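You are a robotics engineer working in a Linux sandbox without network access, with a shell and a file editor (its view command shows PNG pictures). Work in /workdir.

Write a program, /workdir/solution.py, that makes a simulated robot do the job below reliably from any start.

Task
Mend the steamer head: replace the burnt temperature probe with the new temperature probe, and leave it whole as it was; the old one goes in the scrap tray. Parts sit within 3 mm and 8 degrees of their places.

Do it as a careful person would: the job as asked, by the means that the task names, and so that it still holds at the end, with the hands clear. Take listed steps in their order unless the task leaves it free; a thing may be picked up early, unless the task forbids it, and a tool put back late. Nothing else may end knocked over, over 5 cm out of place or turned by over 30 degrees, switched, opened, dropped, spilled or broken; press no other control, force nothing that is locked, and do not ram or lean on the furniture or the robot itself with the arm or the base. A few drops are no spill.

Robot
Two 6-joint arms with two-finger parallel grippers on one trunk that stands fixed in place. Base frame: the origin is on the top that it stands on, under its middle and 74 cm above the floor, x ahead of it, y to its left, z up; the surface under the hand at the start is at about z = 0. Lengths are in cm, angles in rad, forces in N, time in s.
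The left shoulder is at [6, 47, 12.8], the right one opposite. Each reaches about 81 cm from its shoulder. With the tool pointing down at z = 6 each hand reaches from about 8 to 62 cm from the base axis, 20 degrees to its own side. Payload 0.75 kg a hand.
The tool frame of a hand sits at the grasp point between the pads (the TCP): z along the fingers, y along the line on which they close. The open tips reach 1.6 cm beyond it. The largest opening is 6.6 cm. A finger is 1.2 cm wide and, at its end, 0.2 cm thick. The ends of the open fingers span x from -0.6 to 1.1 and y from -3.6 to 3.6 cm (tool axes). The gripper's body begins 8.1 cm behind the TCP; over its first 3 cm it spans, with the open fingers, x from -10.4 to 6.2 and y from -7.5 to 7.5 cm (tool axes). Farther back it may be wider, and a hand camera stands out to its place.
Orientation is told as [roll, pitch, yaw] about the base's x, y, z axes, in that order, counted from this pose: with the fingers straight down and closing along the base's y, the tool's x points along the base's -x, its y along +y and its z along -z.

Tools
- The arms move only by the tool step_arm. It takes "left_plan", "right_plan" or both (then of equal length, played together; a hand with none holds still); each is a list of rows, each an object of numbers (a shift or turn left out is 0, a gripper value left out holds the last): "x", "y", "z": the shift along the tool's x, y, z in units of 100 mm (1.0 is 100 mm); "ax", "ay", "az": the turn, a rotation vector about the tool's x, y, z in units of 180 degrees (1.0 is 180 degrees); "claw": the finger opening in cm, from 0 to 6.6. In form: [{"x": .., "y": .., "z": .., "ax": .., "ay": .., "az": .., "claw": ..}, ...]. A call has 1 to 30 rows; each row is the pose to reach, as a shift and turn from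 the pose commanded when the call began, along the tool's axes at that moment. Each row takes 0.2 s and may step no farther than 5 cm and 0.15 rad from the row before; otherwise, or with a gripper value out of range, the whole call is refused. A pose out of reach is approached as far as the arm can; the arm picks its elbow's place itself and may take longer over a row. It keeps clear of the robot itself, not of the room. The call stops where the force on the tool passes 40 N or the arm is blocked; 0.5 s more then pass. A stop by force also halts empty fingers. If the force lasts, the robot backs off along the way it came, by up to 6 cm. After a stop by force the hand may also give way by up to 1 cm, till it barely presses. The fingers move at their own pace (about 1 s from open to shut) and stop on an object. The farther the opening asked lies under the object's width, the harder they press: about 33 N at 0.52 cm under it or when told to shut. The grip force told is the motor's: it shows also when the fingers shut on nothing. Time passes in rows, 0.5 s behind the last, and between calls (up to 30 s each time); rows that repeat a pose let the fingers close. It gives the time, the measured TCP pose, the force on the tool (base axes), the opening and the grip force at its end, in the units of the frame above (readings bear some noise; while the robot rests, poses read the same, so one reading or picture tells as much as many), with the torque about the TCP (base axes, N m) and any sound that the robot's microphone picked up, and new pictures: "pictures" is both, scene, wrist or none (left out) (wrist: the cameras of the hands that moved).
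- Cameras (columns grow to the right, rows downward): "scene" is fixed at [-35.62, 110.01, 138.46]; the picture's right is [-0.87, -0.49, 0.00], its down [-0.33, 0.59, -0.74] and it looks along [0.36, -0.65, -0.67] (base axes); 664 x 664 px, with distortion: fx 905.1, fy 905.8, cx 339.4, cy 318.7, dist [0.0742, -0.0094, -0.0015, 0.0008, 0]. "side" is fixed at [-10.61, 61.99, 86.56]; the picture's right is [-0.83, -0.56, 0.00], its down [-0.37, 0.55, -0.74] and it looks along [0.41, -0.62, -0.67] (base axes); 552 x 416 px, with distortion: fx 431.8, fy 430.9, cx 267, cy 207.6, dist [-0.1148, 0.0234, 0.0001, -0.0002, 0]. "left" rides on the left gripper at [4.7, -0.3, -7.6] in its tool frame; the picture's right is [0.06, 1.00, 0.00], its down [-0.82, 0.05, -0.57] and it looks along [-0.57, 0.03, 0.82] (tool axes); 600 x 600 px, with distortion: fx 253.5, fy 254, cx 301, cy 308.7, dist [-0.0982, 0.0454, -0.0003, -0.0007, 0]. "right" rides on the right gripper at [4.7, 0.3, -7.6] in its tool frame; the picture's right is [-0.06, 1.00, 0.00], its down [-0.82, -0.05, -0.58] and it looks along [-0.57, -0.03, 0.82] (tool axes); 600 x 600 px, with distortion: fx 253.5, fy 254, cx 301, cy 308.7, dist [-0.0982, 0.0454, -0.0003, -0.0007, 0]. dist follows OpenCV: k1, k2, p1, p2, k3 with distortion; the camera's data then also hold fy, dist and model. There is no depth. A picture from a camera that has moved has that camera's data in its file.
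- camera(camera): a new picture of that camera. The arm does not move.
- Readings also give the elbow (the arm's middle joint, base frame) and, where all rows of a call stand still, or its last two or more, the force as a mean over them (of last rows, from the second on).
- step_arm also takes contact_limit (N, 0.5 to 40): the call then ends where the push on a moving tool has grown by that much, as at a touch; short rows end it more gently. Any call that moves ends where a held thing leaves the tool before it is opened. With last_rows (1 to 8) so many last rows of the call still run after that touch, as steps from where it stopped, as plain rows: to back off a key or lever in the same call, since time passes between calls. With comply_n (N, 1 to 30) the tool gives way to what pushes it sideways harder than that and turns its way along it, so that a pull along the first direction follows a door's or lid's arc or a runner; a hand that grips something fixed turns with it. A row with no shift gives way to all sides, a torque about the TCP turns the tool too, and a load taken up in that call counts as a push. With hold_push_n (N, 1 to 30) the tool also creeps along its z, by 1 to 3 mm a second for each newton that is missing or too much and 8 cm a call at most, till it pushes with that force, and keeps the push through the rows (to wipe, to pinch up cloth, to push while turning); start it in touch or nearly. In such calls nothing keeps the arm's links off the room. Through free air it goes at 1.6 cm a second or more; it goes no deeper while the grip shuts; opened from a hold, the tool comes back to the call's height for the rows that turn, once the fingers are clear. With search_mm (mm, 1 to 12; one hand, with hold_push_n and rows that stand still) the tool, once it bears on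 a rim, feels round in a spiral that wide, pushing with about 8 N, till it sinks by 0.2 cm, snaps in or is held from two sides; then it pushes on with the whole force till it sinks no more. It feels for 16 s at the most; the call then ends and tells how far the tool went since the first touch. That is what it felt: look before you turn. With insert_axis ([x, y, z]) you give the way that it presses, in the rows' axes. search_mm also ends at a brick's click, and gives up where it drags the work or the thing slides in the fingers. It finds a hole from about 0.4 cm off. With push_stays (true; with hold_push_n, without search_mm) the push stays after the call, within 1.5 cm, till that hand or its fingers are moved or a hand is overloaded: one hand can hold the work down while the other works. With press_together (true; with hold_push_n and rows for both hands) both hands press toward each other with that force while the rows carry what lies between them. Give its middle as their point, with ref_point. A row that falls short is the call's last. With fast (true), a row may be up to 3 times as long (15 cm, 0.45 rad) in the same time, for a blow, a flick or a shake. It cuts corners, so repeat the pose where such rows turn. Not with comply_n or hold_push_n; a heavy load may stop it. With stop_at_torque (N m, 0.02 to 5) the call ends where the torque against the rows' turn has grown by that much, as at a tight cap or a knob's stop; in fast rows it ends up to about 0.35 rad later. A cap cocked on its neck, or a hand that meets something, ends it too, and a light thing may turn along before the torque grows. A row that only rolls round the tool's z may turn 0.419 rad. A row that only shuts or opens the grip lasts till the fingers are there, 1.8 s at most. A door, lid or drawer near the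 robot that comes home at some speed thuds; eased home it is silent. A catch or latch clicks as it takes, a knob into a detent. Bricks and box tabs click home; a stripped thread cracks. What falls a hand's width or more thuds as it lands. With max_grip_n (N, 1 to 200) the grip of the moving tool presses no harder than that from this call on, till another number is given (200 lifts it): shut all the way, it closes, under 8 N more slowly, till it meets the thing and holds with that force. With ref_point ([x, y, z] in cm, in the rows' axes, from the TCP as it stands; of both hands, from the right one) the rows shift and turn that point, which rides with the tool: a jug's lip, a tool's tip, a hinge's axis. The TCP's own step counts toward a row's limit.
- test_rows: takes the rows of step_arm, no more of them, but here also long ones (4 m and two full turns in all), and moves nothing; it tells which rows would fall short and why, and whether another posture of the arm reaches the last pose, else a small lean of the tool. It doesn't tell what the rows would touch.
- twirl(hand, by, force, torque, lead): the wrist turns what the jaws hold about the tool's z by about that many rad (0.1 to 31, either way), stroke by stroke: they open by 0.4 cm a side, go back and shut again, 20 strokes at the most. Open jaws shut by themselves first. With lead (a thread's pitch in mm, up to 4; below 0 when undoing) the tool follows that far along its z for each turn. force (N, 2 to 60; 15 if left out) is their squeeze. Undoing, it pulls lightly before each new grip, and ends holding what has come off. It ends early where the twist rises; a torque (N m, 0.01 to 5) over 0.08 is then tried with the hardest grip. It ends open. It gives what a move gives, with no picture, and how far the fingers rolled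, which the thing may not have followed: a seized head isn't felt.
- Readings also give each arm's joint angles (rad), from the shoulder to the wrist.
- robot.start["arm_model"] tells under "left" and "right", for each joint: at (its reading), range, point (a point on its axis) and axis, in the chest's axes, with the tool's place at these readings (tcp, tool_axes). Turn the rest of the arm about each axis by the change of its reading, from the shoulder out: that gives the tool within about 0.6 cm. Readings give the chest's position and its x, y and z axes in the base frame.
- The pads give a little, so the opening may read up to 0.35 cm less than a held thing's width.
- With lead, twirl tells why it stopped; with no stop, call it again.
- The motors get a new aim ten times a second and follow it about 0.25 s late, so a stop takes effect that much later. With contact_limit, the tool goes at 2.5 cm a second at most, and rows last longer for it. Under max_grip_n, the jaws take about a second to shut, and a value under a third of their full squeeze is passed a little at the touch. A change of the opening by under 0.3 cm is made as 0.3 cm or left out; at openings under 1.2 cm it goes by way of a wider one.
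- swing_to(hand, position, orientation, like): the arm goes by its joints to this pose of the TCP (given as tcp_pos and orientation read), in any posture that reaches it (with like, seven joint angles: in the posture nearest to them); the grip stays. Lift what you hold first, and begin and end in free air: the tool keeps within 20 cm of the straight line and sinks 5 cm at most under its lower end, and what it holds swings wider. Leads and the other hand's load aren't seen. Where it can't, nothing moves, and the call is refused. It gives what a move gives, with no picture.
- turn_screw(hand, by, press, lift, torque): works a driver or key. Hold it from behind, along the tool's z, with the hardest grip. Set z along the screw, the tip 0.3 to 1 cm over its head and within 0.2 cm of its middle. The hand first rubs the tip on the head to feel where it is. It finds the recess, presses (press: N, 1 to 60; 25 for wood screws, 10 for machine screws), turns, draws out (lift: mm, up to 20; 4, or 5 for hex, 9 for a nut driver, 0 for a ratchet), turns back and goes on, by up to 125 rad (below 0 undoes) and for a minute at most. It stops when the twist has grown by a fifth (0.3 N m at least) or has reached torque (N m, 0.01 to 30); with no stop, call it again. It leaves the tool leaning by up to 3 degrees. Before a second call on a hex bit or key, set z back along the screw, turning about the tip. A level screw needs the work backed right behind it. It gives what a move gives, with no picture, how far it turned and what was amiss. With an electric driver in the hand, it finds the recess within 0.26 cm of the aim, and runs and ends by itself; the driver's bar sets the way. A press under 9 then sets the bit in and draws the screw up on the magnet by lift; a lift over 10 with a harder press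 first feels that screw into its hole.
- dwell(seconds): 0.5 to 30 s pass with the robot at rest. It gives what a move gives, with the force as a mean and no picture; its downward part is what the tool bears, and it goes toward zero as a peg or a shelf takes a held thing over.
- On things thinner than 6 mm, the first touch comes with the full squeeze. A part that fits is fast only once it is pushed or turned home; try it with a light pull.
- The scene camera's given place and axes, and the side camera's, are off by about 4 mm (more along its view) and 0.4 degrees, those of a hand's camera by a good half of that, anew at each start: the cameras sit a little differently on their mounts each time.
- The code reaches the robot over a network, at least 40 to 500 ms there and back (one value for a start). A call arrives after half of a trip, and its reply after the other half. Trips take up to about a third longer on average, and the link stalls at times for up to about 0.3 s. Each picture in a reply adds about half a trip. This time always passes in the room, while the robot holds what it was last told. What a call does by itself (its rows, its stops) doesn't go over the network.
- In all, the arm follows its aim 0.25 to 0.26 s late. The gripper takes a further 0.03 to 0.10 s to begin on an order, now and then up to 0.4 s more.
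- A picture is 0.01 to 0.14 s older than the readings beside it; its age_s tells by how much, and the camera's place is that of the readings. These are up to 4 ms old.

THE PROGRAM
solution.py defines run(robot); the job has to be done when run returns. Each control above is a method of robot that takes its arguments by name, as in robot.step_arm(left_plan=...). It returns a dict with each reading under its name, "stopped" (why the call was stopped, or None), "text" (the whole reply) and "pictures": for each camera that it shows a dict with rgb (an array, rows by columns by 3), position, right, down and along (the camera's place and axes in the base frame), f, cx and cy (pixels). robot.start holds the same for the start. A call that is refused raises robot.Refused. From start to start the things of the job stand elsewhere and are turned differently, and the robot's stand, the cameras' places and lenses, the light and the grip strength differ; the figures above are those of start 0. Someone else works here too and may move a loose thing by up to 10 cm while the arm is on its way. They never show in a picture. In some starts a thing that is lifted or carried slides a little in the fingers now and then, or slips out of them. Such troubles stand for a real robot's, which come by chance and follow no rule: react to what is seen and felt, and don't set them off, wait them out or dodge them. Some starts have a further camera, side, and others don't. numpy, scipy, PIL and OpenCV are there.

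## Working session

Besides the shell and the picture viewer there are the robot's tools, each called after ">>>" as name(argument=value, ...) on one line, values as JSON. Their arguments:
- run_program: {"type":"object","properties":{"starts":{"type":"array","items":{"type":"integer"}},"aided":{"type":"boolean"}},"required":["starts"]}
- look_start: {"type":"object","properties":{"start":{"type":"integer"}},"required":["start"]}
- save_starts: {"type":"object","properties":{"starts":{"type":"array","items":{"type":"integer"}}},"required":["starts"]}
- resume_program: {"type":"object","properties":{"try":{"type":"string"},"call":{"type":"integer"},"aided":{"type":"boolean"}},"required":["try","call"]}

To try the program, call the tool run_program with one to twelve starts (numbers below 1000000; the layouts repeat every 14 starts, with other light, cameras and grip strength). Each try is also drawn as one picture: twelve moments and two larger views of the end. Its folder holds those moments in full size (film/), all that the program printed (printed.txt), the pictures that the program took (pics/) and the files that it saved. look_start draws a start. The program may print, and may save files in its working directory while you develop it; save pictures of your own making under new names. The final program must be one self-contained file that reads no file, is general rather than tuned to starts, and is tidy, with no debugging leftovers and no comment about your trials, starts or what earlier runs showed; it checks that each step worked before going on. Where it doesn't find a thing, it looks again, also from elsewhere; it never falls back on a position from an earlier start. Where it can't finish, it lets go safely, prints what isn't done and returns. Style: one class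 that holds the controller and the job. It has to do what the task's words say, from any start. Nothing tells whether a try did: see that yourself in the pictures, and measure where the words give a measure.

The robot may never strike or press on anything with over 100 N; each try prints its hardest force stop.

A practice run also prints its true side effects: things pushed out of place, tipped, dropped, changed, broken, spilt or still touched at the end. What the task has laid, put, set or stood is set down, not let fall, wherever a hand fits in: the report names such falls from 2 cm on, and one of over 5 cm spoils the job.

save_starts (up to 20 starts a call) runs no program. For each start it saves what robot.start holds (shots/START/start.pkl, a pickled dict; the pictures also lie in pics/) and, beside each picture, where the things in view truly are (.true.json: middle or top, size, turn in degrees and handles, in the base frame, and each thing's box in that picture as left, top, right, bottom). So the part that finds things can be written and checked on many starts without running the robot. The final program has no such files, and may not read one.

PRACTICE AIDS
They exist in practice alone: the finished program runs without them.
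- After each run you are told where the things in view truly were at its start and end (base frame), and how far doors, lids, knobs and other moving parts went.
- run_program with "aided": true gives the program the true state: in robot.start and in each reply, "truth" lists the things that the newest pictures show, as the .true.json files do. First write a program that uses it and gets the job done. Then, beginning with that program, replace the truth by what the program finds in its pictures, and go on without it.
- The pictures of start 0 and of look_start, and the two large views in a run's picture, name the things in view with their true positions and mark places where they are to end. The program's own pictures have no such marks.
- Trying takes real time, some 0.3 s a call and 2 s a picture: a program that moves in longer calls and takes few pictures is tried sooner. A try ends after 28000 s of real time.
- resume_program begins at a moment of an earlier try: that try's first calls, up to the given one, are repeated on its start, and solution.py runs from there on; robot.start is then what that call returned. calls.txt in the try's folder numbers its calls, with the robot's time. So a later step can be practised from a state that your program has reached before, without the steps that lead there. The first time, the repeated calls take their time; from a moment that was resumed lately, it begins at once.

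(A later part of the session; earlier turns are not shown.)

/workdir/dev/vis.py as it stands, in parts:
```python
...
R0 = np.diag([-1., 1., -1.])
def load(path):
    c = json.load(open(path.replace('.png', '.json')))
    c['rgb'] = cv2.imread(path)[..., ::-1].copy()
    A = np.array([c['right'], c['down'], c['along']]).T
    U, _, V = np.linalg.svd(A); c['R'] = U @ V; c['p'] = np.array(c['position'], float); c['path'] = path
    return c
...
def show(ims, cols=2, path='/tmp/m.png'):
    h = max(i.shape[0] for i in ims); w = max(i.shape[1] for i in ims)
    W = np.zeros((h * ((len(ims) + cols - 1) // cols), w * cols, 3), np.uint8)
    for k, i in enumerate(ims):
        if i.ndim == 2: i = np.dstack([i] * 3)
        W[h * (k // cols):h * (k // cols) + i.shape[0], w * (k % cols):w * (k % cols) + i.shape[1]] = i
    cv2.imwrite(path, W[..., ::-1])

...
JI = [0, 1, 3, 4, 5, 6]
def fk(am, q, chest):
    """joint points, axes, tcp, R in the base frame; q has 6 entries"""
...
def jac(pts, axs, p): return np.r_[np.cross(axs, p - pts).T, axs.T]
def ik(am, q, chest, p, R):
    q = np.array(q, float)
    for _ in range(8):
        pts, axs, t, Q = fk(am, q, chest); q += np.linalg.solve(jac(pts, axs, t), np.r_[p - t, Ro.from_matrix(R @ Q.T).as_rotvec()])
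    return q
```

```bash
cd /workdir && cat dev/fing.py dev/x5.py dev/x6.py mont.py pr.sh show_truth.py; cat dev/ba2.py; cat shots/0/pics/*right.true.json 2>/dev/null | head -80; ls shots/0 shots/0/pics runs/006_start2 runs/006_start2/pics
```

```text
from ba import *
# finger on the +y side, measured from the half opening; lines as end points
F0 = np.array([[.5, .0, 1.6], [-.5, .0, 1.6], [.5, .15, 1.6], [1.15, 1.5, -1.5], [-.6, .25, -2.5]])
LINES = [(0, 1, .2, .8, 6), (2, 3, .08, .75, 12), (1, 4, .1, .95, 14)]
def fpts(F, o):
    P, T, S = [], [], []
    for sg in (1, -1):
        G = (F + [0, o/2, 0]) * [1, sg, 1]
        for k, (a, b, t0, t1, n) in enumerate(LINES):
            for t in np.linspace(t0, t1, n): P.append(G[a] + t*(G[b]-G[a])); T.append(G[b]-G[a]); S.append(sg*(1 if k == 1 else -1))
    return np.array(P), np.array(T), np.array(S)
def fproj(c, F, d):
    R = c['tR'].T @ c['R']; p = c['tR'].T @ (c['p'] - c['tp']) + d[:3]; R = Ro.from_rotvec(d[3:]).as_matrix() @ R
    P, T, S = fpts(F, c['opening']); uv = proj(c, P, R, p); t = proj(c, P + .01*T, R, p) - uv
    n = t[:, ::-1]*[1, -1]*S[:, None]; return uv, n/np.linalg.norm(n, axis=1, keepdims=True)
if __name__ == '__main__':
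    G = {}
    for s in range(20):
        d = pickle.load(open(f'../shots/{s}/start.pkl', 'rb')); c = load(f'../shots/{s}/pics/000_right.png')
        c['tp'] = np.array(d['right_tcp_pos']); c['tR'] = Ro.from_euler('xyz', d['right_orientation']).as_matrix() @ R0; c['opening'] = d['right_opening']; G[s] = [c]
    for s in (2, 3, 4, 5): L = pics(f'006_start{s}'); G[s] += L[:4] + L[5:7]
    L = pics('002_start1'); G[1] += [L[0], L[2], L[3]]
    F = F0.copy(); D = np.zeros((20, 6))
    for it, reach in enumerate((16, 12, 8, 5, 3, 3)):
        for s in G:
            for c in G[s]:
                uv, n = fproj(c, F, D[s]); off, ok, b = edges(c, uv, n, -np.array(GRAY), reach, 12); c['fo'] = uv + off[:, None]*n; c['fok'] = ok
        def f(v):
            F_, D_ = v[:15].reshape(5, 3), v[15:].reshape(20, 6); out = []
            for s in G:
                for c in G[s]:
                    uv, n = fproj(c, F_, D_[s]); out.append(((c['fo'] - uv)*n).sum(1)[c['fok']])
            al = np.array([-.574, -.034, .818]); a = D_[:, :3] @ al
            return np.concatenate(out), np.concatenate([(F_ - F0).ravel()*(.3 if it else 300), (D_[:, :3] - a[:, None]*al).ravel()*.2/.2, a*.2/.5, D_[:, 3:].ravel()*.2/.004])
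        v = solve(f, np.r_[F.ravel(), D.ravel()], reach/6, 3)[0]; F, D = v[:15].reshape(5, 3), v[15:].reshape(20, 6)
        print(reach, np.median(abs(f(v)[0])), np.mean([c['fok'].mean() for s in G for c in G[s]]))
    print(F)
    for s in G:
        c = G[s][0]; print(s, D[s, :3], np.degrees(D[s, 3:]), 'true', c['tR'].T @ (c['p'] - c['tp']) + D[s, :3])
    pickle.dump((F, D), open('fing.pkl', 'wb'))
    ims = []
    for s, c in ((2, G[2][3]), (19, G[19][0])):
        im = cv2.resize(c['rgb'], None, fx=2, fy=2); uv, n = fproj(c, F, D[s])
        for u, v in zip(uv, n): cv2.line(im, tuple((u*2+.5).astype(int).tolist()), tuple((u*2+.5+6*v).astype(int).tolist()), (0, 255, 0))
        ims.append(im[460:900, 240:960])
    show(ims)
def run(robot):
    d = Dev(robot)
    Y=down(np.pi/2)
    key=round(robot.start['right_tcp_pos'][0],1)
    spot={30.4:(31.6,-17.9,0),35.5:(28.2,-23.8,-20),28.8:(31.6,-17.6,0),28.7:(31.6,-17.6,0),26.6:(27.9,-17.5,-60),26.7:(27.9,-17.5,-60)}.get(key,(31.6,-17.9,0))
    d.go([31.6,-20.7,22], down(0), hold=2, tag='above', pictures='wrist')
    for c in (4.5,3,1.5,0): d.go(claw=c, tag='shut', pictures='wrist')
    d.go([31.6,-20.7,16], Y, claw=3.5, hold=2, tag='above90', pictures='wrist')
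    d.go([31.6,-20.7,11.5], hold=2, tag='near', pictures='wrist')
    d.go([31.6,-20.7,9.0], hold=2, step=1, tag='at', pictures='wrist')
    d.go(claw=0, tag='grip', pictures='wrist'); d.tr('cover')
    for z in (9.6,9.9,10.2,10.5,10.8):
        d.go([31.6,-20.7,z], hold=2, step=1, tag='lift')
    d.go([31.6,-20.7,13], hold=2, step=1, tag='lift', pictures='wrist'); d.tr('cover')
    d.go([15,-20.7,13], hold=2, step=2, tag='aside', pictures='wrist'); d.tr('cover')
    d.go([15,-20.7,6], hold=2, step=2, tag='down')
    d.go([15,-20.7,3], step=.2, tag='down', contact_limit=5, pictures='wrist'); d.tr('cover')
    d.go(claw=4, tag='open')
    d.go([15,-20.7,14], hold=2, step=2, tag='up', claw=6.6, pictures='wrist')
    d.go([31.6,-21,14], down(0), hold=2, tag='look', pictures='wrist')
    d.go([31.6,-21,11], down(np.pi/2,-.5), hold=2, tag='look', pictures='wrist')
    d.go([31.6,-21,10], Y, claw=4, hold=2, tag='above', pictures='wrist')
    d.go([31.6,-20.9,6.4], step=1, hold=2, tag='at', pictures='wrist')
    d.go(claw=0, tag='grip', pictures='wrist'); d.tr('cap')
    for z in (6.9,7.2,7.5,7.8,8.1,8.4):
        d.go([31.6,-20.9,z], hold=2, step=.3, tag='lift')
    d.go([31.6,-20.7,11.6], hold=2, step=.5, tag='lift', pictures='wrist'); d.tr('cap')
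    x,y,a=spot; print('SPOT',spot)
    d.go([x,y+.5,11.2] if y>-20 else [x,-20.7,11.2], down(np.pi/2+np.radians(a)), hold=2, step=.5, tag='fwd')
    d.go([x,y+.5,7], hold=2, step=.5, tag='down', pictures='wrist'); d.tr('cap')
    off=np.array(d.thing('cap')['centre'])[:2]-[x,y+.5+.25]
    d.go([x-off[0],y-off[1],3], step=.2, tag='down', contact_limit=4, pictures='wrist'); d.tr('cap')
    d.go(claw=3.4, tag='open', hold=5, pictures='wrist'); d.tr('cap')
    d.go([x,y,11], hold=2, step=.5, tag='up', pictures='wrist'); d.tr('cap')
    robot.dwell(seconds=5)
    d.go([31.6,-19,11], down(0), claw=6.6, hold=2, tag='look', pictures='wrist'); d.tr('cap')
    d.go([31.6,-19,9], down(0,-.6), claw=6.6, hold=2, tag='look', pictures='wrist'); d.tr('cap')
    d.save()
def run(robot):
    d = Dev(robot); am=robot.start['arm_model']['right']; ch=robot.start['chest position']
    d.go([31.6,-21,14], down(np.pi/2), hold=2, claw=2)
    q0=ik(am,np.array(d.last['right_joint angles'])[JI],ch,*d.cmd['right'])
    seq=list(np.arange(0,1.55,.15))+[1.5]*3+list(np.arange(1.5,-2.05,-.15))+[-1.95]*3+list(np.arange(-1.95,.55,.15))
    for a in seq:
        _,_,p,R=fk(am,q0+np.radians(a)*np.array([1,-1,1,1,1,1]),ch)
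        d.go(p,R,tag='%.2f'%a,hold=1)
    for i in range(4):
        d.last=robot.dwell(seconds=3); d.note('0.45')
    d.save()
import sys
from PIL import Image, ImageDraw
# mont.py out cols scale [crop x0,y0,x1,y1 | -] files...
out,cols,scale,crop=sys.argv[1],int(sys.argv[2]),float(sys.argv[3]),sys.argv[4]
ims=[]
for f in sys.argv[5:]:
    im=Image.open(f).convert('RGB')
    if crop!='-': im=im.crop(tuple(map(int,crop.split(','))))
    im=im.resize((int(im.width*scale),int(im.height*scale)),Image.LANCZOS)
    ImageDraw.Draw(im).text((3,3),f.replace('runs/','').replace('pics/','')[-34:],fill=(0,255,0))
    ims.append(im)
w=max(i.width for i in ims);h=max(i.height for i in ims)
W=Image.new('RGB',(w*cols,h*((len(ims)+cols-1)//cols)))
for i,im in enumerate(ims): W.paste(im,(w*(i%cols),h*(i//cols)))
W.save(out)
#!/bin/bash
sed "s/'size': [^]]*], //; s/'name': //; s/temperature //" runs/$1*/log.txt | cut -c1-${2:-170}
import json,glob,pickle
for s in range(20):
    seen={}
    for f in glob.glob(f'shots/{s}/pics/*.true.json'):
        for t in json.load(open(f))['things']:
            seen[t['name']]=t
    d=pickle.load(open(f'shots/{s}/start.pkl','rb'))
    print(s,list(d['pictures']),d['left_tcp_pos'],d['right_tcp_pos'],d['chest position'], d['pictures']['scene']['position'])
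    for n,t in sorted(seen.items()):
        if 'lead' in n or 'plug' in n: continue
        print('    ',n,t.get('centre',t.get('top')),t.get('size'),t.get('yaw'))
from ba import *
import ba
m,cs=pickle.load(open('ba.pkl','rb')); F,D=pickle.load(open('fing.pkl','rb'))
cs=[c for c in cs if np.median(abs(resid(c,c['x'],curves(m))))<.245]
for k in ('mz','rz','cz','hz','pz','bz','tz'): m[k]+=.2
for c in cs: c['x'][2]+=.2
m.update(cy0=-9.35,cr=2.3,cy1=10.)
for c in cs:
    s=c['s']=int(c['run'][-1]); st=pickle.load(open(f'../shots/{s}/start.pkl','rb')); pts,axs,t,Q=fk(st['arm_model']['right'],np.array(c['q'])[JI],st['chest position']); c['Ji']=np.linalg.inv(jac(pts,axs,t))
    c['Rc']=Ro.from_rotvec(D[s,3:]).as_matrix()@c['tR'].T@c['R']; c['pc']=c['tR'].T@(c['p']-c['tp'])+D[s,:3]
def dq(c,x):
    R,p=pose(c,x); Rt=R@c['Rc'].T; return np.degrees(c['Ji']@np.r_[p+O-Rt@c['pc']-c['tp'],Ro.from_matrix(Rt@c['tR'].T).as_rotvec()])
keys=list(m); M1=dict(m); n0=len(keys)
def unpack(v): return dict(zip(keys,v[:n0])), v[n0:n0+30].reshape(5,6), v[n0+30:n0+42].reshape(2,6), v[n0+42:].reshape(-1,6)
from scipy.optimize._numdiff import approx_derivative, group_columns
g=np.zeros(42)
for reach in (7,5,4,3,2.5):
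    for c in cs: measure(c,m,reach)
    def f(v):
        mm,B,Y,X=unpack(v); cv=curves(mm); out=[]
        for c,x in zip(cs,X): out+= [resid(c,x,cv),(dq(c,x)-B[c['s']-1]-Y[0]*np.cos(c['q'][6])-Y[1]*np.sin(c['q'][6]))*2]
        return np.concatenate(out+[[(mm[k]-M1[k])*(100 if k=='mz' else .3) for k in keys],Y.ravel()*.5,B.ravel()*.05,[(mm['ry0']+mm['ry1']-.6)*.1]])
    v=np.r_[[m[k] for k in keys],g,np.concatenate([c['x'] for c in cs])]
    S=lil_matrix((len(f(v)),len(v))); S[:,:n0+42]=1; r=0; plain=np.ones(S.shape[0],bool)
    for i,c in enumerate(cs):
        n=len(resid(c,c['x'],curves(m)))+6; S[r:r+n,n0+42+6*i:n0+48+6*i]=1; plain[r:r+n-6]=False; r+=n
    S=S.tocsr(); grp=group_columns(S)
    for it in range(3):
        r=f(v); J=approx_derivative(f,v,method='2-point',abs_step=1e-5,sparsity=(S,grp)).toarray(); w=1/(1+(r/(reach/6))**2); w[plain]=1
        v=v-np.linalg.solve(J.T@(J*w[:,None]),J.T@(w*r))
    m,B,Y,X=unpack(v); g=v[n0:n0+42]
    for c,x in zip(cs,X): c['x']=x
    print(reach,np.median(abs(f(v))))
print({k:round(float(v),3) for k,v in m.items()}); print(B,'\n',Y)
print('resid dq',np.std([dq(c,c['x'])-B[c['s']-1]-Y[0]*np.cos(c['q'][6])-Y[1]*np.sin(c['q'][6]) for c in cs],0))
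for c in cs: fit1(c,m,(2.5,))
for kind in ('closed','open','empty'):
    E=np.array([np.linalg.inv(c['Ji'])@np.radians(dq(c,c['x'])-B[c['s']-1]-Y[0]*np.cos(c['q'][6])-Y[1]*np.sin(c['q'][6])) for c in cs if c['kind']==kind]); E[:,3:]*=57.3
    print(kind,E.mean(0),E.std(0),np.mean([np.median(abs(resid(c,c['x'],curves(m)))) for c in cs if c['kind']==kind]))
pickle.dump((m,cs),open('ba2.pkl','wb'))
L=pics('006_start2'); ims=[draw(cs[16],m,2)[100:600,240:940],draw(cs[8],m,2)[150:750,250:950]]
ims.append(cv2.resize(L[12]['rgb'],None,fx=1,fy=1)); ims.append(cv2.resize(L[13]['rgb'][:300,130:480],None,fx=2,fy=2))
show(ims)
{"time_s": 0.0, "things": [{"name": "new temperature probe", "centre": [46.0, -1.9, 2.4], "size": [1.2, 1.2, 4.7], "yaw": 42.0, "tilt": 0, "foot_top_z": [0.0, 4.7], "box": [531, 281, 553, 291]}, {"name": "head cover", "centre": [31.6, -20.7, 6.7], "size": [19.8, 13.2, 4.4], "yaw": -90.0, "tilt": 0, "foot_top_z": [4.5, 8.9], "box": [366, 65, 631, 245]}, {"name": "head scrap", "top": [21.7, -42.0, 0.4], "size": [10.4, 7.9], "yaw": -96.0}, {"name": "machine base", "centre": [35.1, 45.0, 2.3], "size": [28.4, 19.6, 4.6], "yaw": -90.0, "tilt": 0, "foot_top_z": [0.0, 4.6]}, {"name": "steamer head leaflet", "centre": [54.9, -32.0, 13.3], "size": [42.0, 19.3, 26.5], "yaw": -96.0, "tilt": 0, "foot_top_z": [0.0, 26.5], "box": [138, 256, 516, 542]}, {"name": "scrap tray", "centre": [21.7, -42.0, 1.1], "size": [11.0, 8.5, 2.2], "yaw": -96.0, "tilt": 0, "foot_top_z": [0.0, 2.2], "box": [185, -84, 333, 111]}, {"name": "wiring chart", "centre": [63.5, 45.0, 13.3], "size": [42.0, 19.3, 26.5], "yaw": -90.0, "tilt": 0, "foot_top_z": [0.0, 26.5], "box": [578, 378, 610, 398]}, {"name": "red lead", "centre": [36.9, 24.5, 0.3], "corners": [[30.2, 26.6, 0.7], [30.2, 22.4, 0.7], [42.0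, 23.4, 0.2], [42.0, 26.2, 0.2]], "top_z": 0.7}, {"name": "red plug", "centre": [28.0, 26.6, 0.7], "size": [1.3, 1.3, 4.6], "yaw": 90.0, "tilt": 90, "foot_top_z": [0.0, 1.3]}, {"name": "red plug", "centre": [28.0, 22.4, 0.7], "size": [1.3, 1.3, 4.6], "yaw": 90.0, "tilt": 90, "foot_top_z": [0.0, 1.3]}, {"name": "green plug", "centre": [28.0, 18.1, 0.7], "size": [1.3, 1.3, 4.6], "yaw": 90.0, "tilt": 90, "foot_top_z": [0.0, 1.3]}, {"name": "green lead", "centre": [36.9, 16.0, 0.3], "corners": [[30.2, 18.1, 0.7], [30.2, 13.9, 0.7], [42.4, 14.5, 0.2], [42.3, 17.4, 0.2]], "top_z": 0.7, "box": [679, 243, 700, 269]}, {"name": "green plug", "centre": [28.0, 13.9, 0.7], "size": [1.3, 1.3, 4.6], "yaw": 90.0, "tilt": 90, "foot_top_z": [0.0, 1.3]}]}runs/006_start2:
calls.txt
film
film.png
log.pkl
pics
printed.txt
solution.py

runs/006_start2/pics:
000_left.json
000_left.png
000_right.json
000_right.png
000_scene.json
000_scene.png
000_side.json
000_side.png
001_right.json
001_right.png
002_right.json
002_right.png
003_right.json
003_right.png
004_right.json
004_right.png
006_right.json
006_right.png
007_right.json
007_right.png
008_right.json
008_right.png
010_right.json
010_right.png
011_right.json
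011_right.png
018_right.json
018_right.png
020_right.json
020_right.png
022_right.json
022_right.png
025_right.json
025_right.png
026_right.json
026_right.png
028_right.json
028_right.png
029_right.json
029_right.png
031_right.json
031_right.png
032_right.json
032_right.png
040_right.json
040_right.png
043_right.json
043_right.png
045_right.json
045_right.png
046_right.json
046_right.png
048_right.json
048_right.png
051_right.json
051_right.png
052_right.json
052_right.png

shots/0:
pics
start.pkl

shots/0/pics:
000_left.json
000_left.png
000_left.true.json
000_right.json
000_right.png
000_right.true.json
000_scene.json
000_scene.png
000_scene.true.json
000_side.json
000_side.png
000_side.true.json
```

View /workdir/start0/pics/000_scene.png

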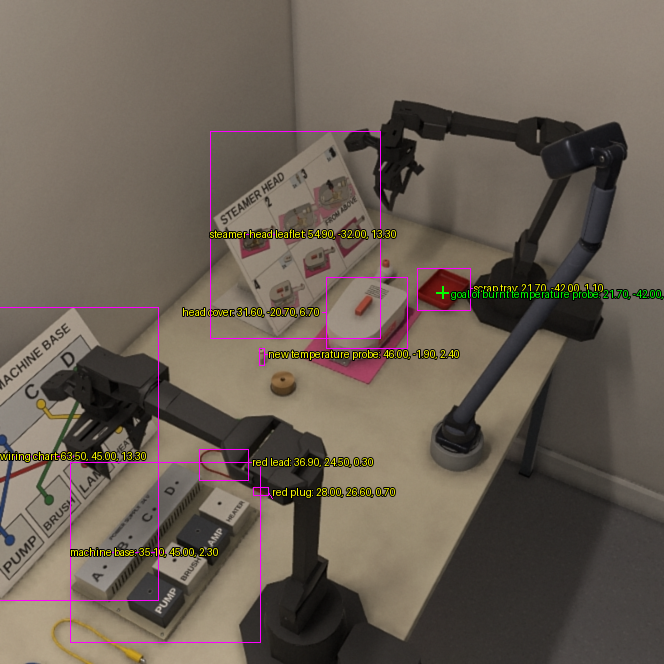

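```bash
cd /workdir && python3 mont.py /tmp/m.png 4 0.66 - runs/006_start2/pics/{001,006,010,011,022,026,028,029,032,040,046,051}_right.png; ls runs/004_start1/pics | grep png | tr '\n' ' '
```

```text
043_right.png 043_scene.png 044_right.png 045_right.png 047_right.png 048_right.png 049_right.png 057_right.png 064_right.png 065_right.png 066_right.png 068_right.png 069_right.png 070_right.png 071_right.png 072_right.png 074_right.png 075_right.png 076_right.png 078_right.png 079_right.png 081_right.png 082_right.png 083_right.png 085_right.png 086_right.png 087_right.png 089_right.png 090_right.png 091_right.png 093_right.png 094_right.png 095_right.png 102_right.png 109_right.png 110_right.png 111_right.png 
```

View /tmp/m.png

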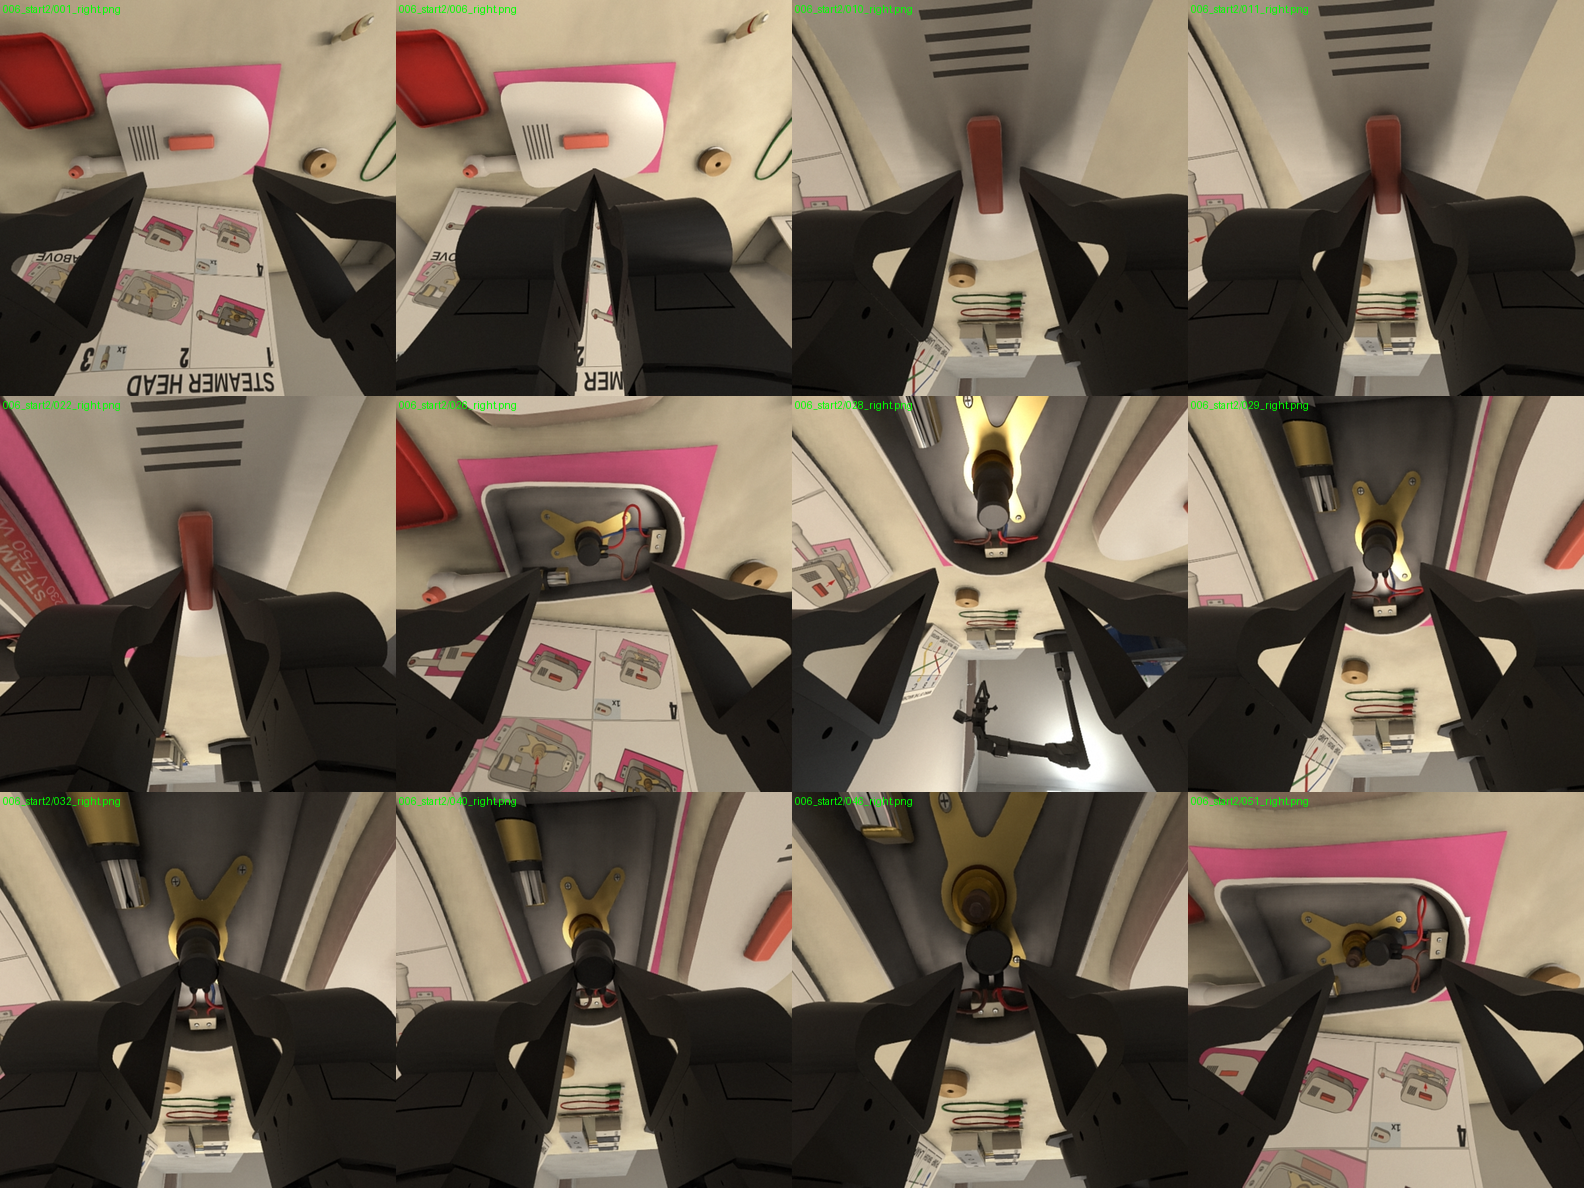

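```bash
cd /workdir && python3 mont.py /tmp/m.png 4 1.0 100,60,500,400 runs/004_start1/pics/{047,049,057,064,066,070,082,090,102,109,110,111}_right.png; cat dev/x3.py; ./pr.sh 004_start1 200 | tail -75
```

```text
def run(robot):
    d = Dev(robot)
    Y=down(np.pi/2)
    d.cmd['right']=(np.array([31.6,-20.7,11.5]),Y)
    d.go([31.6,-16.6,11.5], hold=2, step=.5, tag='fwd', pictures='wrist'); d.tr('cap')
    d.go([31.6,-16.6,5.5], hold=2, step=.5, tag='down', pictures='wrist'); d.tr('cap')
    d.go([31.6,-16.6,3], step=.2, tag='down', contact_limit=4, pictures='wrist'); d.tr('cap')
    d.go(claw=3.2, tag='open', pictures='wrist'); d.tr('cap')
    d.go([31.6,-16.6,11], hold=2, step=1, tag='up', pictures='wrist'); d.tr('cap')
    d.at([31.6,-21,9], tag='over', pictures='wrist'); d.tr('cap','burnt')
    d.at([31.6,-21,5.9], step=.5, tag='at', pictures='wrist'); d.tr('cap','burnt')
    d.go(claw=0, tag='grip', pictures='wrist'); d.tr('burnt')
    for z in (6.3,6.6,6.9,7.2,7.5,8,9,10):
        d.go([31.6,-21,z], hold=2, step=.3, tag='lift', pictures='wrist'); d.tr('burnt')
    d.go([31.6,-21,14], hold=2, step=1, tag='lift', pictures='wrist'); d.tr('burnt')
    d.go([28.1,-43.3,14], hold=2, step=2, tag='tray', pictures='wrist'); d.tr('burnt')
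    d.go([28.1,-43.3,6], hold=2, step=2, tag='tray', pictures='wrist'); d.tr('burnt')
    d.go([28.1,-43.3,3], step=.2, tag='down', contact_limit=4, pictures='wrist'); d.tr('burnt')
    d.go(claw=3.2, tag='open', pictures='wrist'); d.tr('burnt')
    d.go([28.1,-43.3,14], hold=2, step=2, tag='tray', pictures='wrist'); d.tr('burnt')
    for yaw,lean,z in ((1,0,9),(1,.5,9),(0,0,9),(0,-.4,10),(-1,0,9),(-1,-.4,10),(0,.5,9)):
        d.go([31.6,-21,z], down(yaw*np.pi/2,lean), claw=6.6, hold=2, tag='look', pictures='wrist')
    d.go([31.6,-21,13], down(0), hold=2, tag='look', pictures='wrist')
    d.go([34.8,-3.2,13], down(0), hold=2, tag='new', pictures='wrist')
    d.at([34.8,-3.2,8], down(0), tag='new', pictures='wrist')
    d.at([34.8,-3.2,4.5], down(0), step=.5, claw=3, tag='new', pictures='wrist')
    d.go(claw=0, tag='grip', pictures='wrist'); d.tr('new')
    d.go([34.8,-3.2,13], hold=2, step=1, tag='lift', pictures='wrist'); d.tr('new')
    d.save()sed: can't read runs/004_start1*/log.txt: No such file or directory
```

View /tmp/m.png

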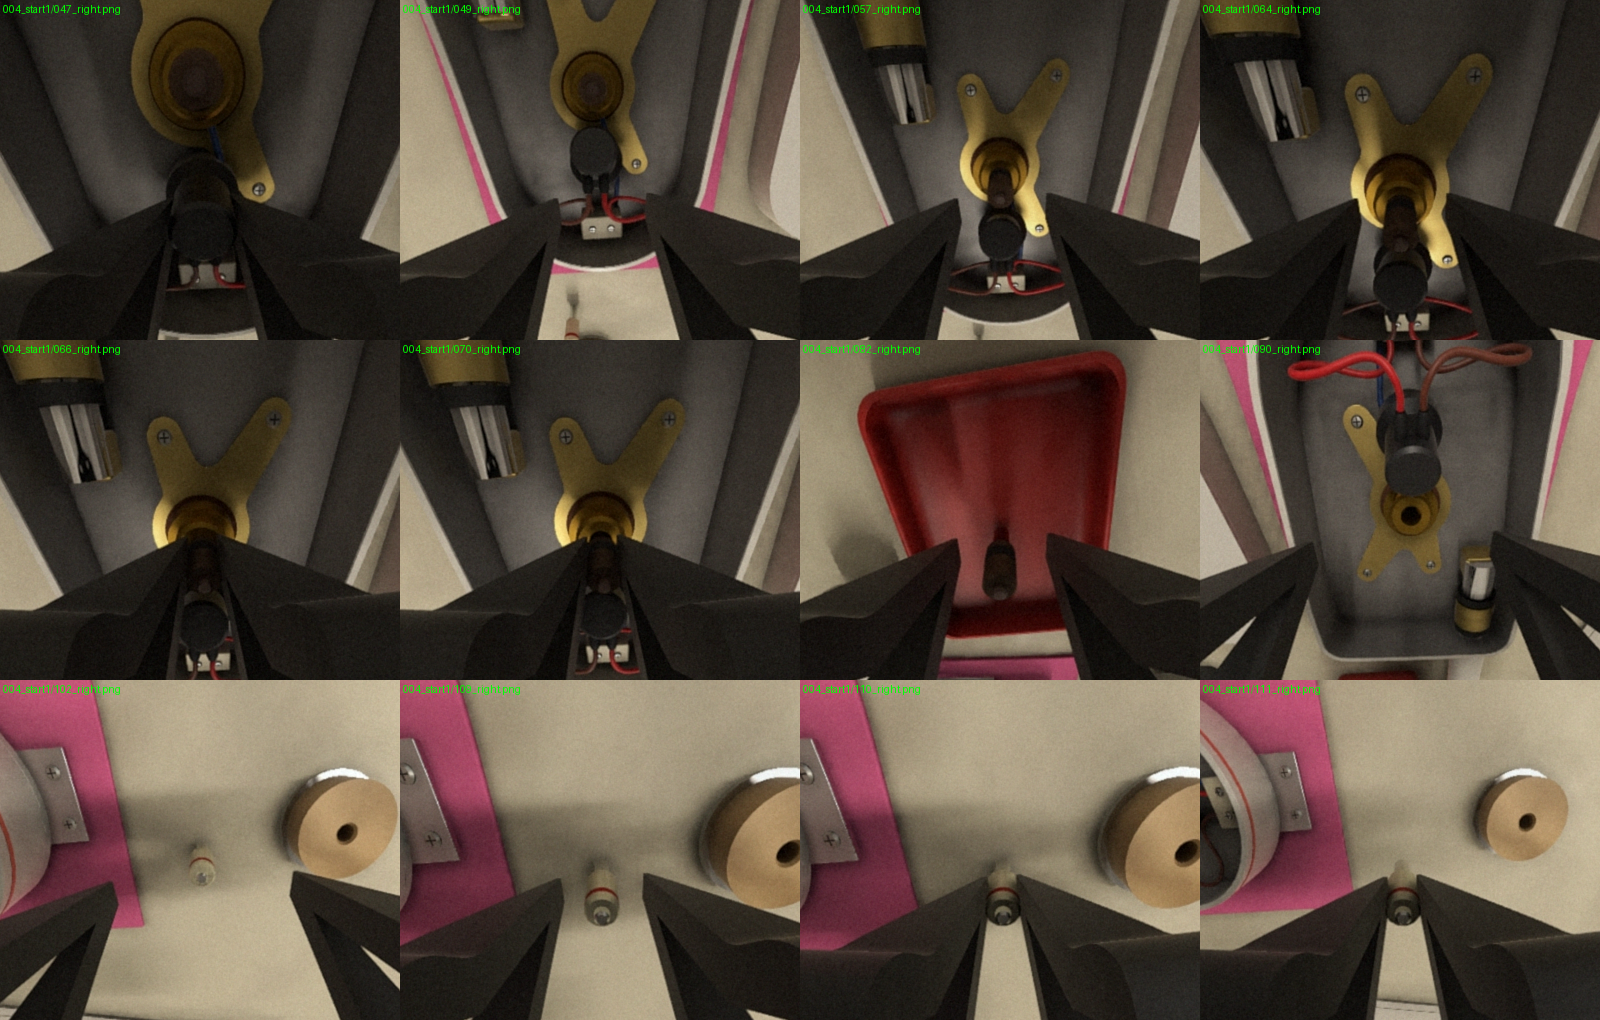

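```bash
cd /workdir && cat > dev/zoom.py <<'E'
import sys, cv2, numpy as np
from vis import show
# zoom.py cols k half gamma file:cx,cy ...
cols,k,half,g=int(sys.argv[1]),float(sys.argv[2]),int(sys.argv[3]),float(sys.argv[4]); ims=[]
for a in sys.argv[5:]:
    f,c=a.split(':'); cx,cy=map(int,c.split(',')); im=cv2.imread(f)[...,::-1]
    im=cv2.getRectSubPix(im,(2*half,2*half),(cx-.5,cy-.5)); im=cv2.resize(im,None,fx=k,fy=k,interpolation=cv2.INTER_CUBIC)
    im=(255*(im/255.)**g).astype(np.uint8); cv2.putText(im,f.replace('pics/','')[-24:-4],(2,12),0,.45,(0,255,0)); ims.append(im)
show(ims,cols)
E
R=runs; python3 dev/zoom.py 4 3 65 .55 $R/006_start2/pics/026_right.png:295,220 $R/006_start2/pics/028_right.png:303,150 $R/006_start2/pics/032_right.png:303,250 $R/006_start2/pics/051_right.png:290,235 $R/006_start2/pics/052_right.png:290,170 $R/004_start1/pics/089_right.png:303,150 $R/004_start1/pics/109_right.png:303,270 $R/004_start1/pics/111_right.png:303,270 $R/006_start2/pics/001_right.png:530,60 $R/004_start1/pics/082_right.png:303,280 $R/006_start4/pics/040_right.png:303,250 $R/006_start5/pics/040_right.png:303,250
```

```text
[ WARN:0@0.330] global loadsave.cpp:275 findDecoder imread_('runs/006_start4/pics/040_right.png'): can't open/read file: check file path/integrity
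Traceback (most recent call last):
  File "/workdir/dev/zoom.py", line 6, in <module>
    f,c=a.split(':'); cx,cy=map(int,c.split(',')); im=cv2.imread(f)[...,::-1]
                                                      ~~~~~~~~~~~~~^^^^^^^^^^
TypeError: 'NoneType' object is not subscriptable
```

View /tmp/m.png

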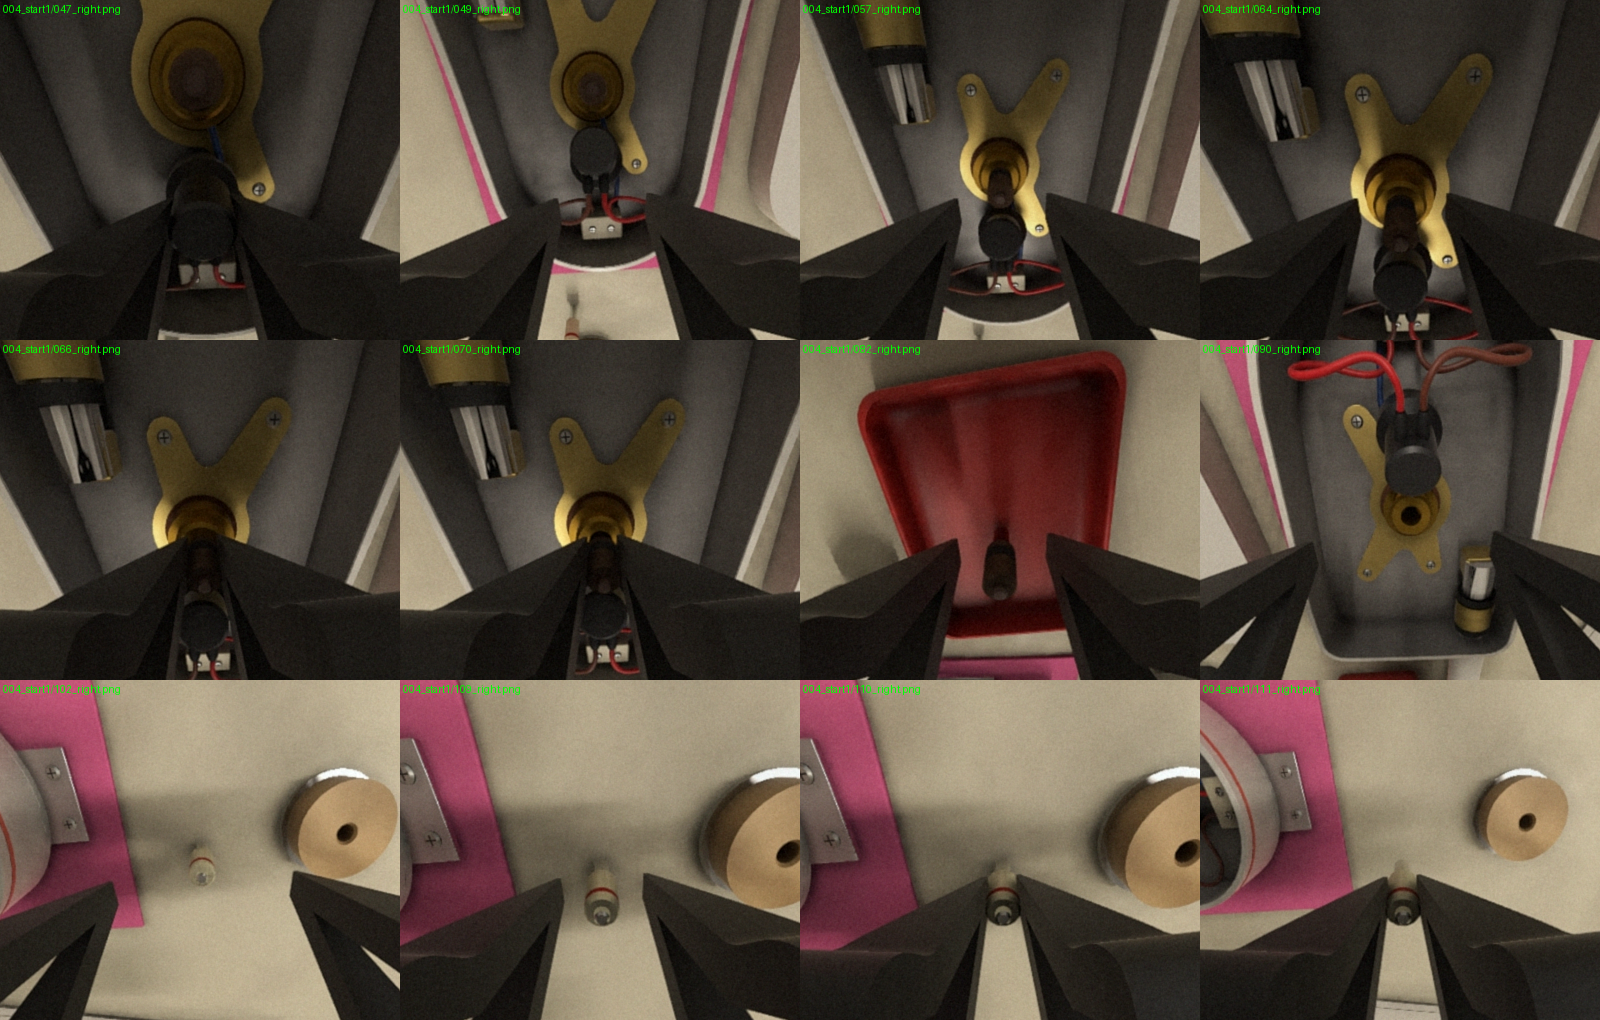

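```bash
cd /workdir && R=runs; rm /tmp/m.png; a=$(ls $R/006_start4/pics/*right.png | sed -n 19p); b=$(ls $R/006_start5/pics/*right.png | sed -n 19p); python3 dev/zoom.py 4 2.6 65 .55 $R/006_start2/pics/026_right.png:295,220 $R/006_start2/pics/028_right.png:303,150 $R/006_start2/pics/032_right.png:303,250 $R/006_start2/pics/051_right.png:290,235 $R/006_start2/pics/052_right.png:290,170 $R/004_start1/pics/089_right.png:303,150 $R/004_start1/pics/109_right.png:303,270 $R/004_start1/pics/111_right.png:303,270 $R/006_start2/pics/001_right.png:530,60 $R/004_start1/pics/082_right.png:303,280 $a:303,250 $b:303,250
```

```text
(no output)
```

View /tmp/m.png

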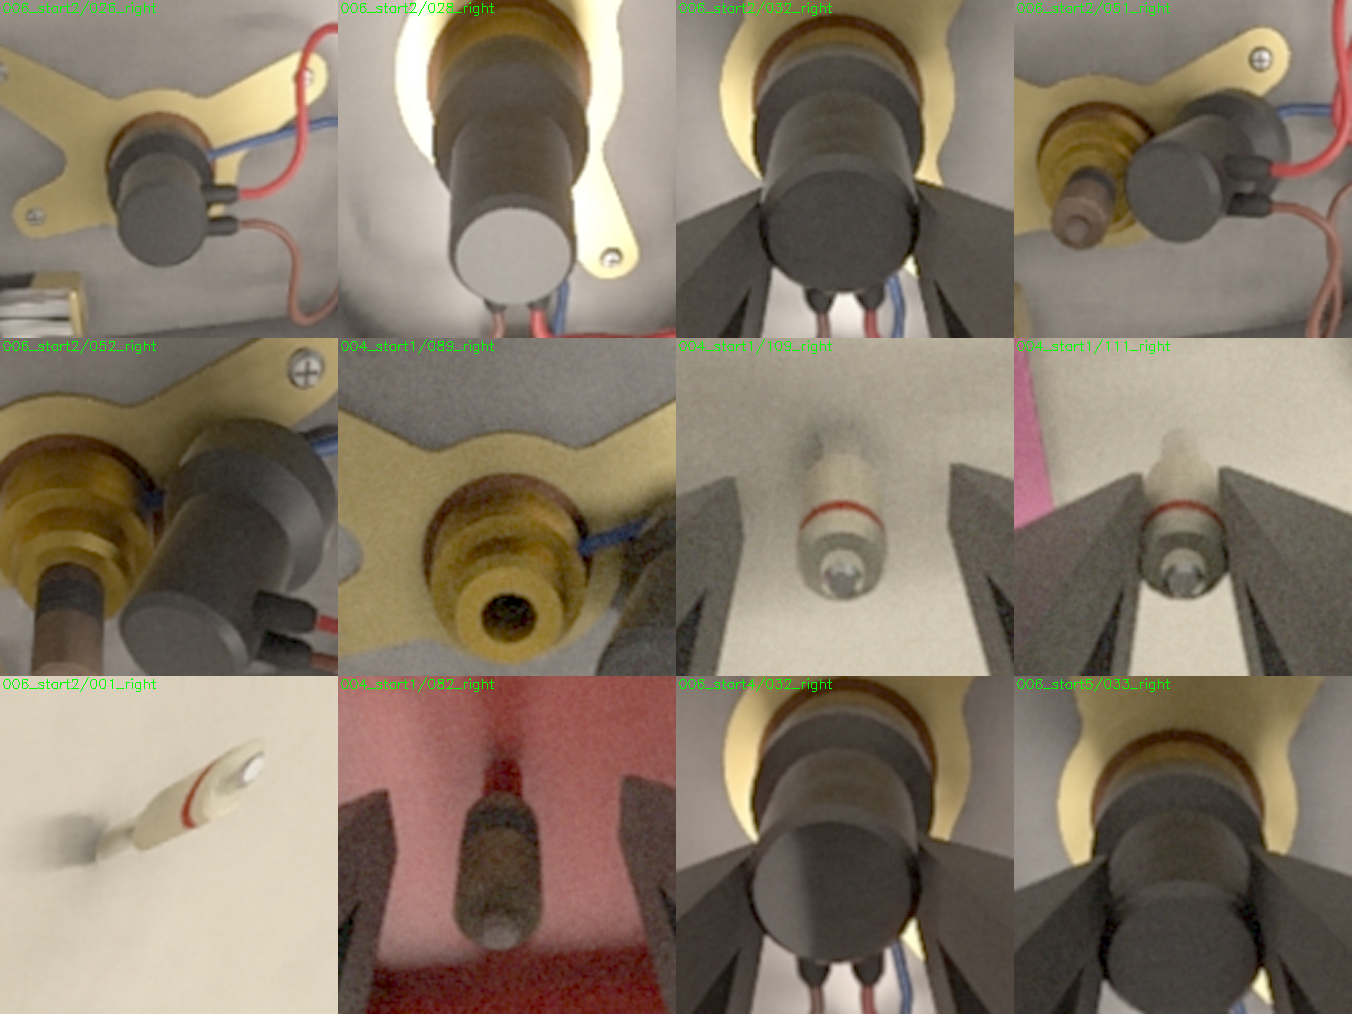

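```bash
cd /workdir/dev && cat > stiff.py <<'E'
from vis import *
X=[];Y=[];Q=[];tags=[]
for run in ('007_start3','006_start2','006_start3','006_start4','006_start5','004_start1'):
    log=pickle.load(open(f'../runs/{run}/log.pkl','rb')); st=pickle.load(open(f'../shots/{run[-1]}/start.pkl','rb')); am=st['arm_model']['right']; ch=st['chest position']
    x=[];y=[];qq=[]
    for tag,r,cmd in log:
        if r['stopped'] or tag=='down': continue
        q0=np.array(r['right_joint angles'])[JI]; R=Ro.from_euler('xyz',r['right_orientation']).as_matrix()@R0
        q=ik(am,q0,ch,np.array(r['right_tcp_pos']),R); qc=ik(am,q0,ch,*cmd['right']); pts,axs,t,_=fk(am,q,ch)
        F=r.get('right_mean force',r['right_wrist_force'])
        x.append(qc-q); y.append(jac(pts,axs,t).T@np.r_[F,np.array(r['right_torque'])*100]); qq.append(q)
    x,y=np.array(x),np.array(y); print(run,len(x))
    for j in range(6):
        ok=abs(x[:,j]-np.median(x[:,j]))<.05
        A=np.c_[x[ok,j],np.ones(ok.sum())]; k=np.linalg.lstsq(A,y[ok,j],rcond=None)[0]
        print('  j',j,'K Ncm/rad %.0f'%k[0],'zero at deg %.2f'%np.degrees(-k[1]/k[0]),'res %.1f'%np.std(y[ok,j]-A@k),'range deg',np.degrees([x[ok,j].min(),x[ok,j].max()]).round(2))
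print(am['range'])
E
python3 stiff.py
```

```text
007_start3 63
  j 0 K Ncm/rad -2101 zero at deg -0.19 res 15.3 range deg [-0.44  0.23]
  j 1 K Ncm/rad 1879 zero at deg -0.89 res 27.0 range deg [-0.97  0.31]
  j 2 K Ncm/rad -30153 zero at deg -0.05 res 73.3 range deg [-0.54  0.4 ]
  j 3 K Ncm/rad -2230 zero at deg 0.44 res 11.6 range deg [-0.01  0.86]
  j 4 K Ncm/rad -20189 zero at deg -0.06 res 43.6 range deg [-0.69  0.54]
  j 5 K Ncm/rad -233 zero at deg -0.06 res 2.8 range deg [-0.48  0.3 ]
006_start2 35
  j 0 K Ncm/rad -1555 zero at deg -0.23 res 17.8 range deg [-0.37  0.34]
  j 1 K Ncm/rad -7720 zero at deg 0.09 res 77.2 range deg [-1.27  0.24]
  j 2 K Ncm/rad -12681 zero at deg -0.03 res 92.4 range deg [-0.88  0.82]
  j 3 K Ncm/rad 356 zero at deg 1.11 res 10.0 range deg [-1.18  0.74]
  j 4 K Ncm/rad -5668 zero at deg -0.53 res 78.6 range deg [-1.18  1.21]
  j 5 K Ncm/rad -249 zero at deg -0.15 res 3.8 range deg [-0.71  0.97]
006_start3 35
  j 0 K Ncm/rad -3666 zero at deg 0.00 res 16.2 range deg [-0.25  0.63]
  j 1 K Ncm/rad -9028 zero at deg 0.17 res 89.6 range deg [-1.12  0.53]
  j 2 K Ncm/rad -12373 zero at deg -0.21 res 98.6 range deg [-1.    0.43]
  j 3 K Ncm/rad 878 zero at deg 0.60 res 10.9 range deg [-0.46  0.74]
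  j 4 K Ncm/rad -5820 zero at deg -0.34 res 69.8 range deg [-0.96  1.08]
  j 5 K Ncm/rad -883 zero at deg -0.29 res 5.1 range deg [-0.7   1.37]
006_start4 35
  j 0 K Ncm/rad -2856 zero at deg 0.14 res 18.5 range deg [-0.28  0.35]
  j 1 K Ncm/rad -7370 zero at deg 0.14 res 77.1 range deg [-1.25  0.51]
  j 2 K Ncm/rad -13362 zero at deg 0.08 res 99.7 range deg [-0.9   0.79]
  j 3 K Ncm/rad 79 zero at deg -6.25 res 11.4 range deg [-0.83  0.39]
  j 4 K Ncm/rad -4388 zero at deg -0.19 res 70.5 range deg [-0.78  0.75]
  j 5 K Ncm/rad -229 zero at deg 0.23 res 3.0 range deg [-0.44  0.9 ]
006_start5 35
  j 0 K Ncm/rad -2661 zero at deg 0.06 res 15.7 range deg [-0.06  0.47]
  j 1 K Ncm/rad -11165 zero at deg 0.06 res 100.2 range deg [-1.06  0.39]
  j 2 K Ncm/rad -11295 zero at deg -0.09 res 78.8 range deg [-0.84  0.61]
  j 3 K Ncm/rad -609 zero at deg -0.21 res 9.4 range deg [-0.18  0.45]
  j 4 K Ncm/rad -6298 zero at deg -0.12 res 49.2 range deg [-0.59  1.2 ]
  j 5 K Ncm/rad -90 zero at deg 0.17 res 1.9 range deg [-0.46  0.5 ]
004_start1 52
  j 0 K Ncm/rad -3081 zero at deg -0.11 res 14.1 range deg [-0.34  0.23]
  j 1 K Ncm/rad -4209 zero at deg -0.07 res 55.3 range deg [-2.03  0.91]
  j 2 K Ncm/rad -12180 zero at deg 0.02 res 88.5 range deg [-1.04  0.85]
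  j 3 K Ncm/rad -1184 zero at deg -0.00 res 8.6 range deg [-0.47  0.33]
  j 4 K Ncm/rad 4401 zero at deg -0.30 res 79.3 range deg [-1.34  0.43]
  j 5 K Ncm/rad 81 zero at deg 0.09 res 2.7 range deg [-0.69  0.35]
[[-3.05433, 3.05433], [-1.81514, 1.22173], [0.0, 0.0], [0.03491, 3.10669], [-3.05433, 3.05433], [-1.8326, 2.19911], [-3.05433, 3.05433]]
```

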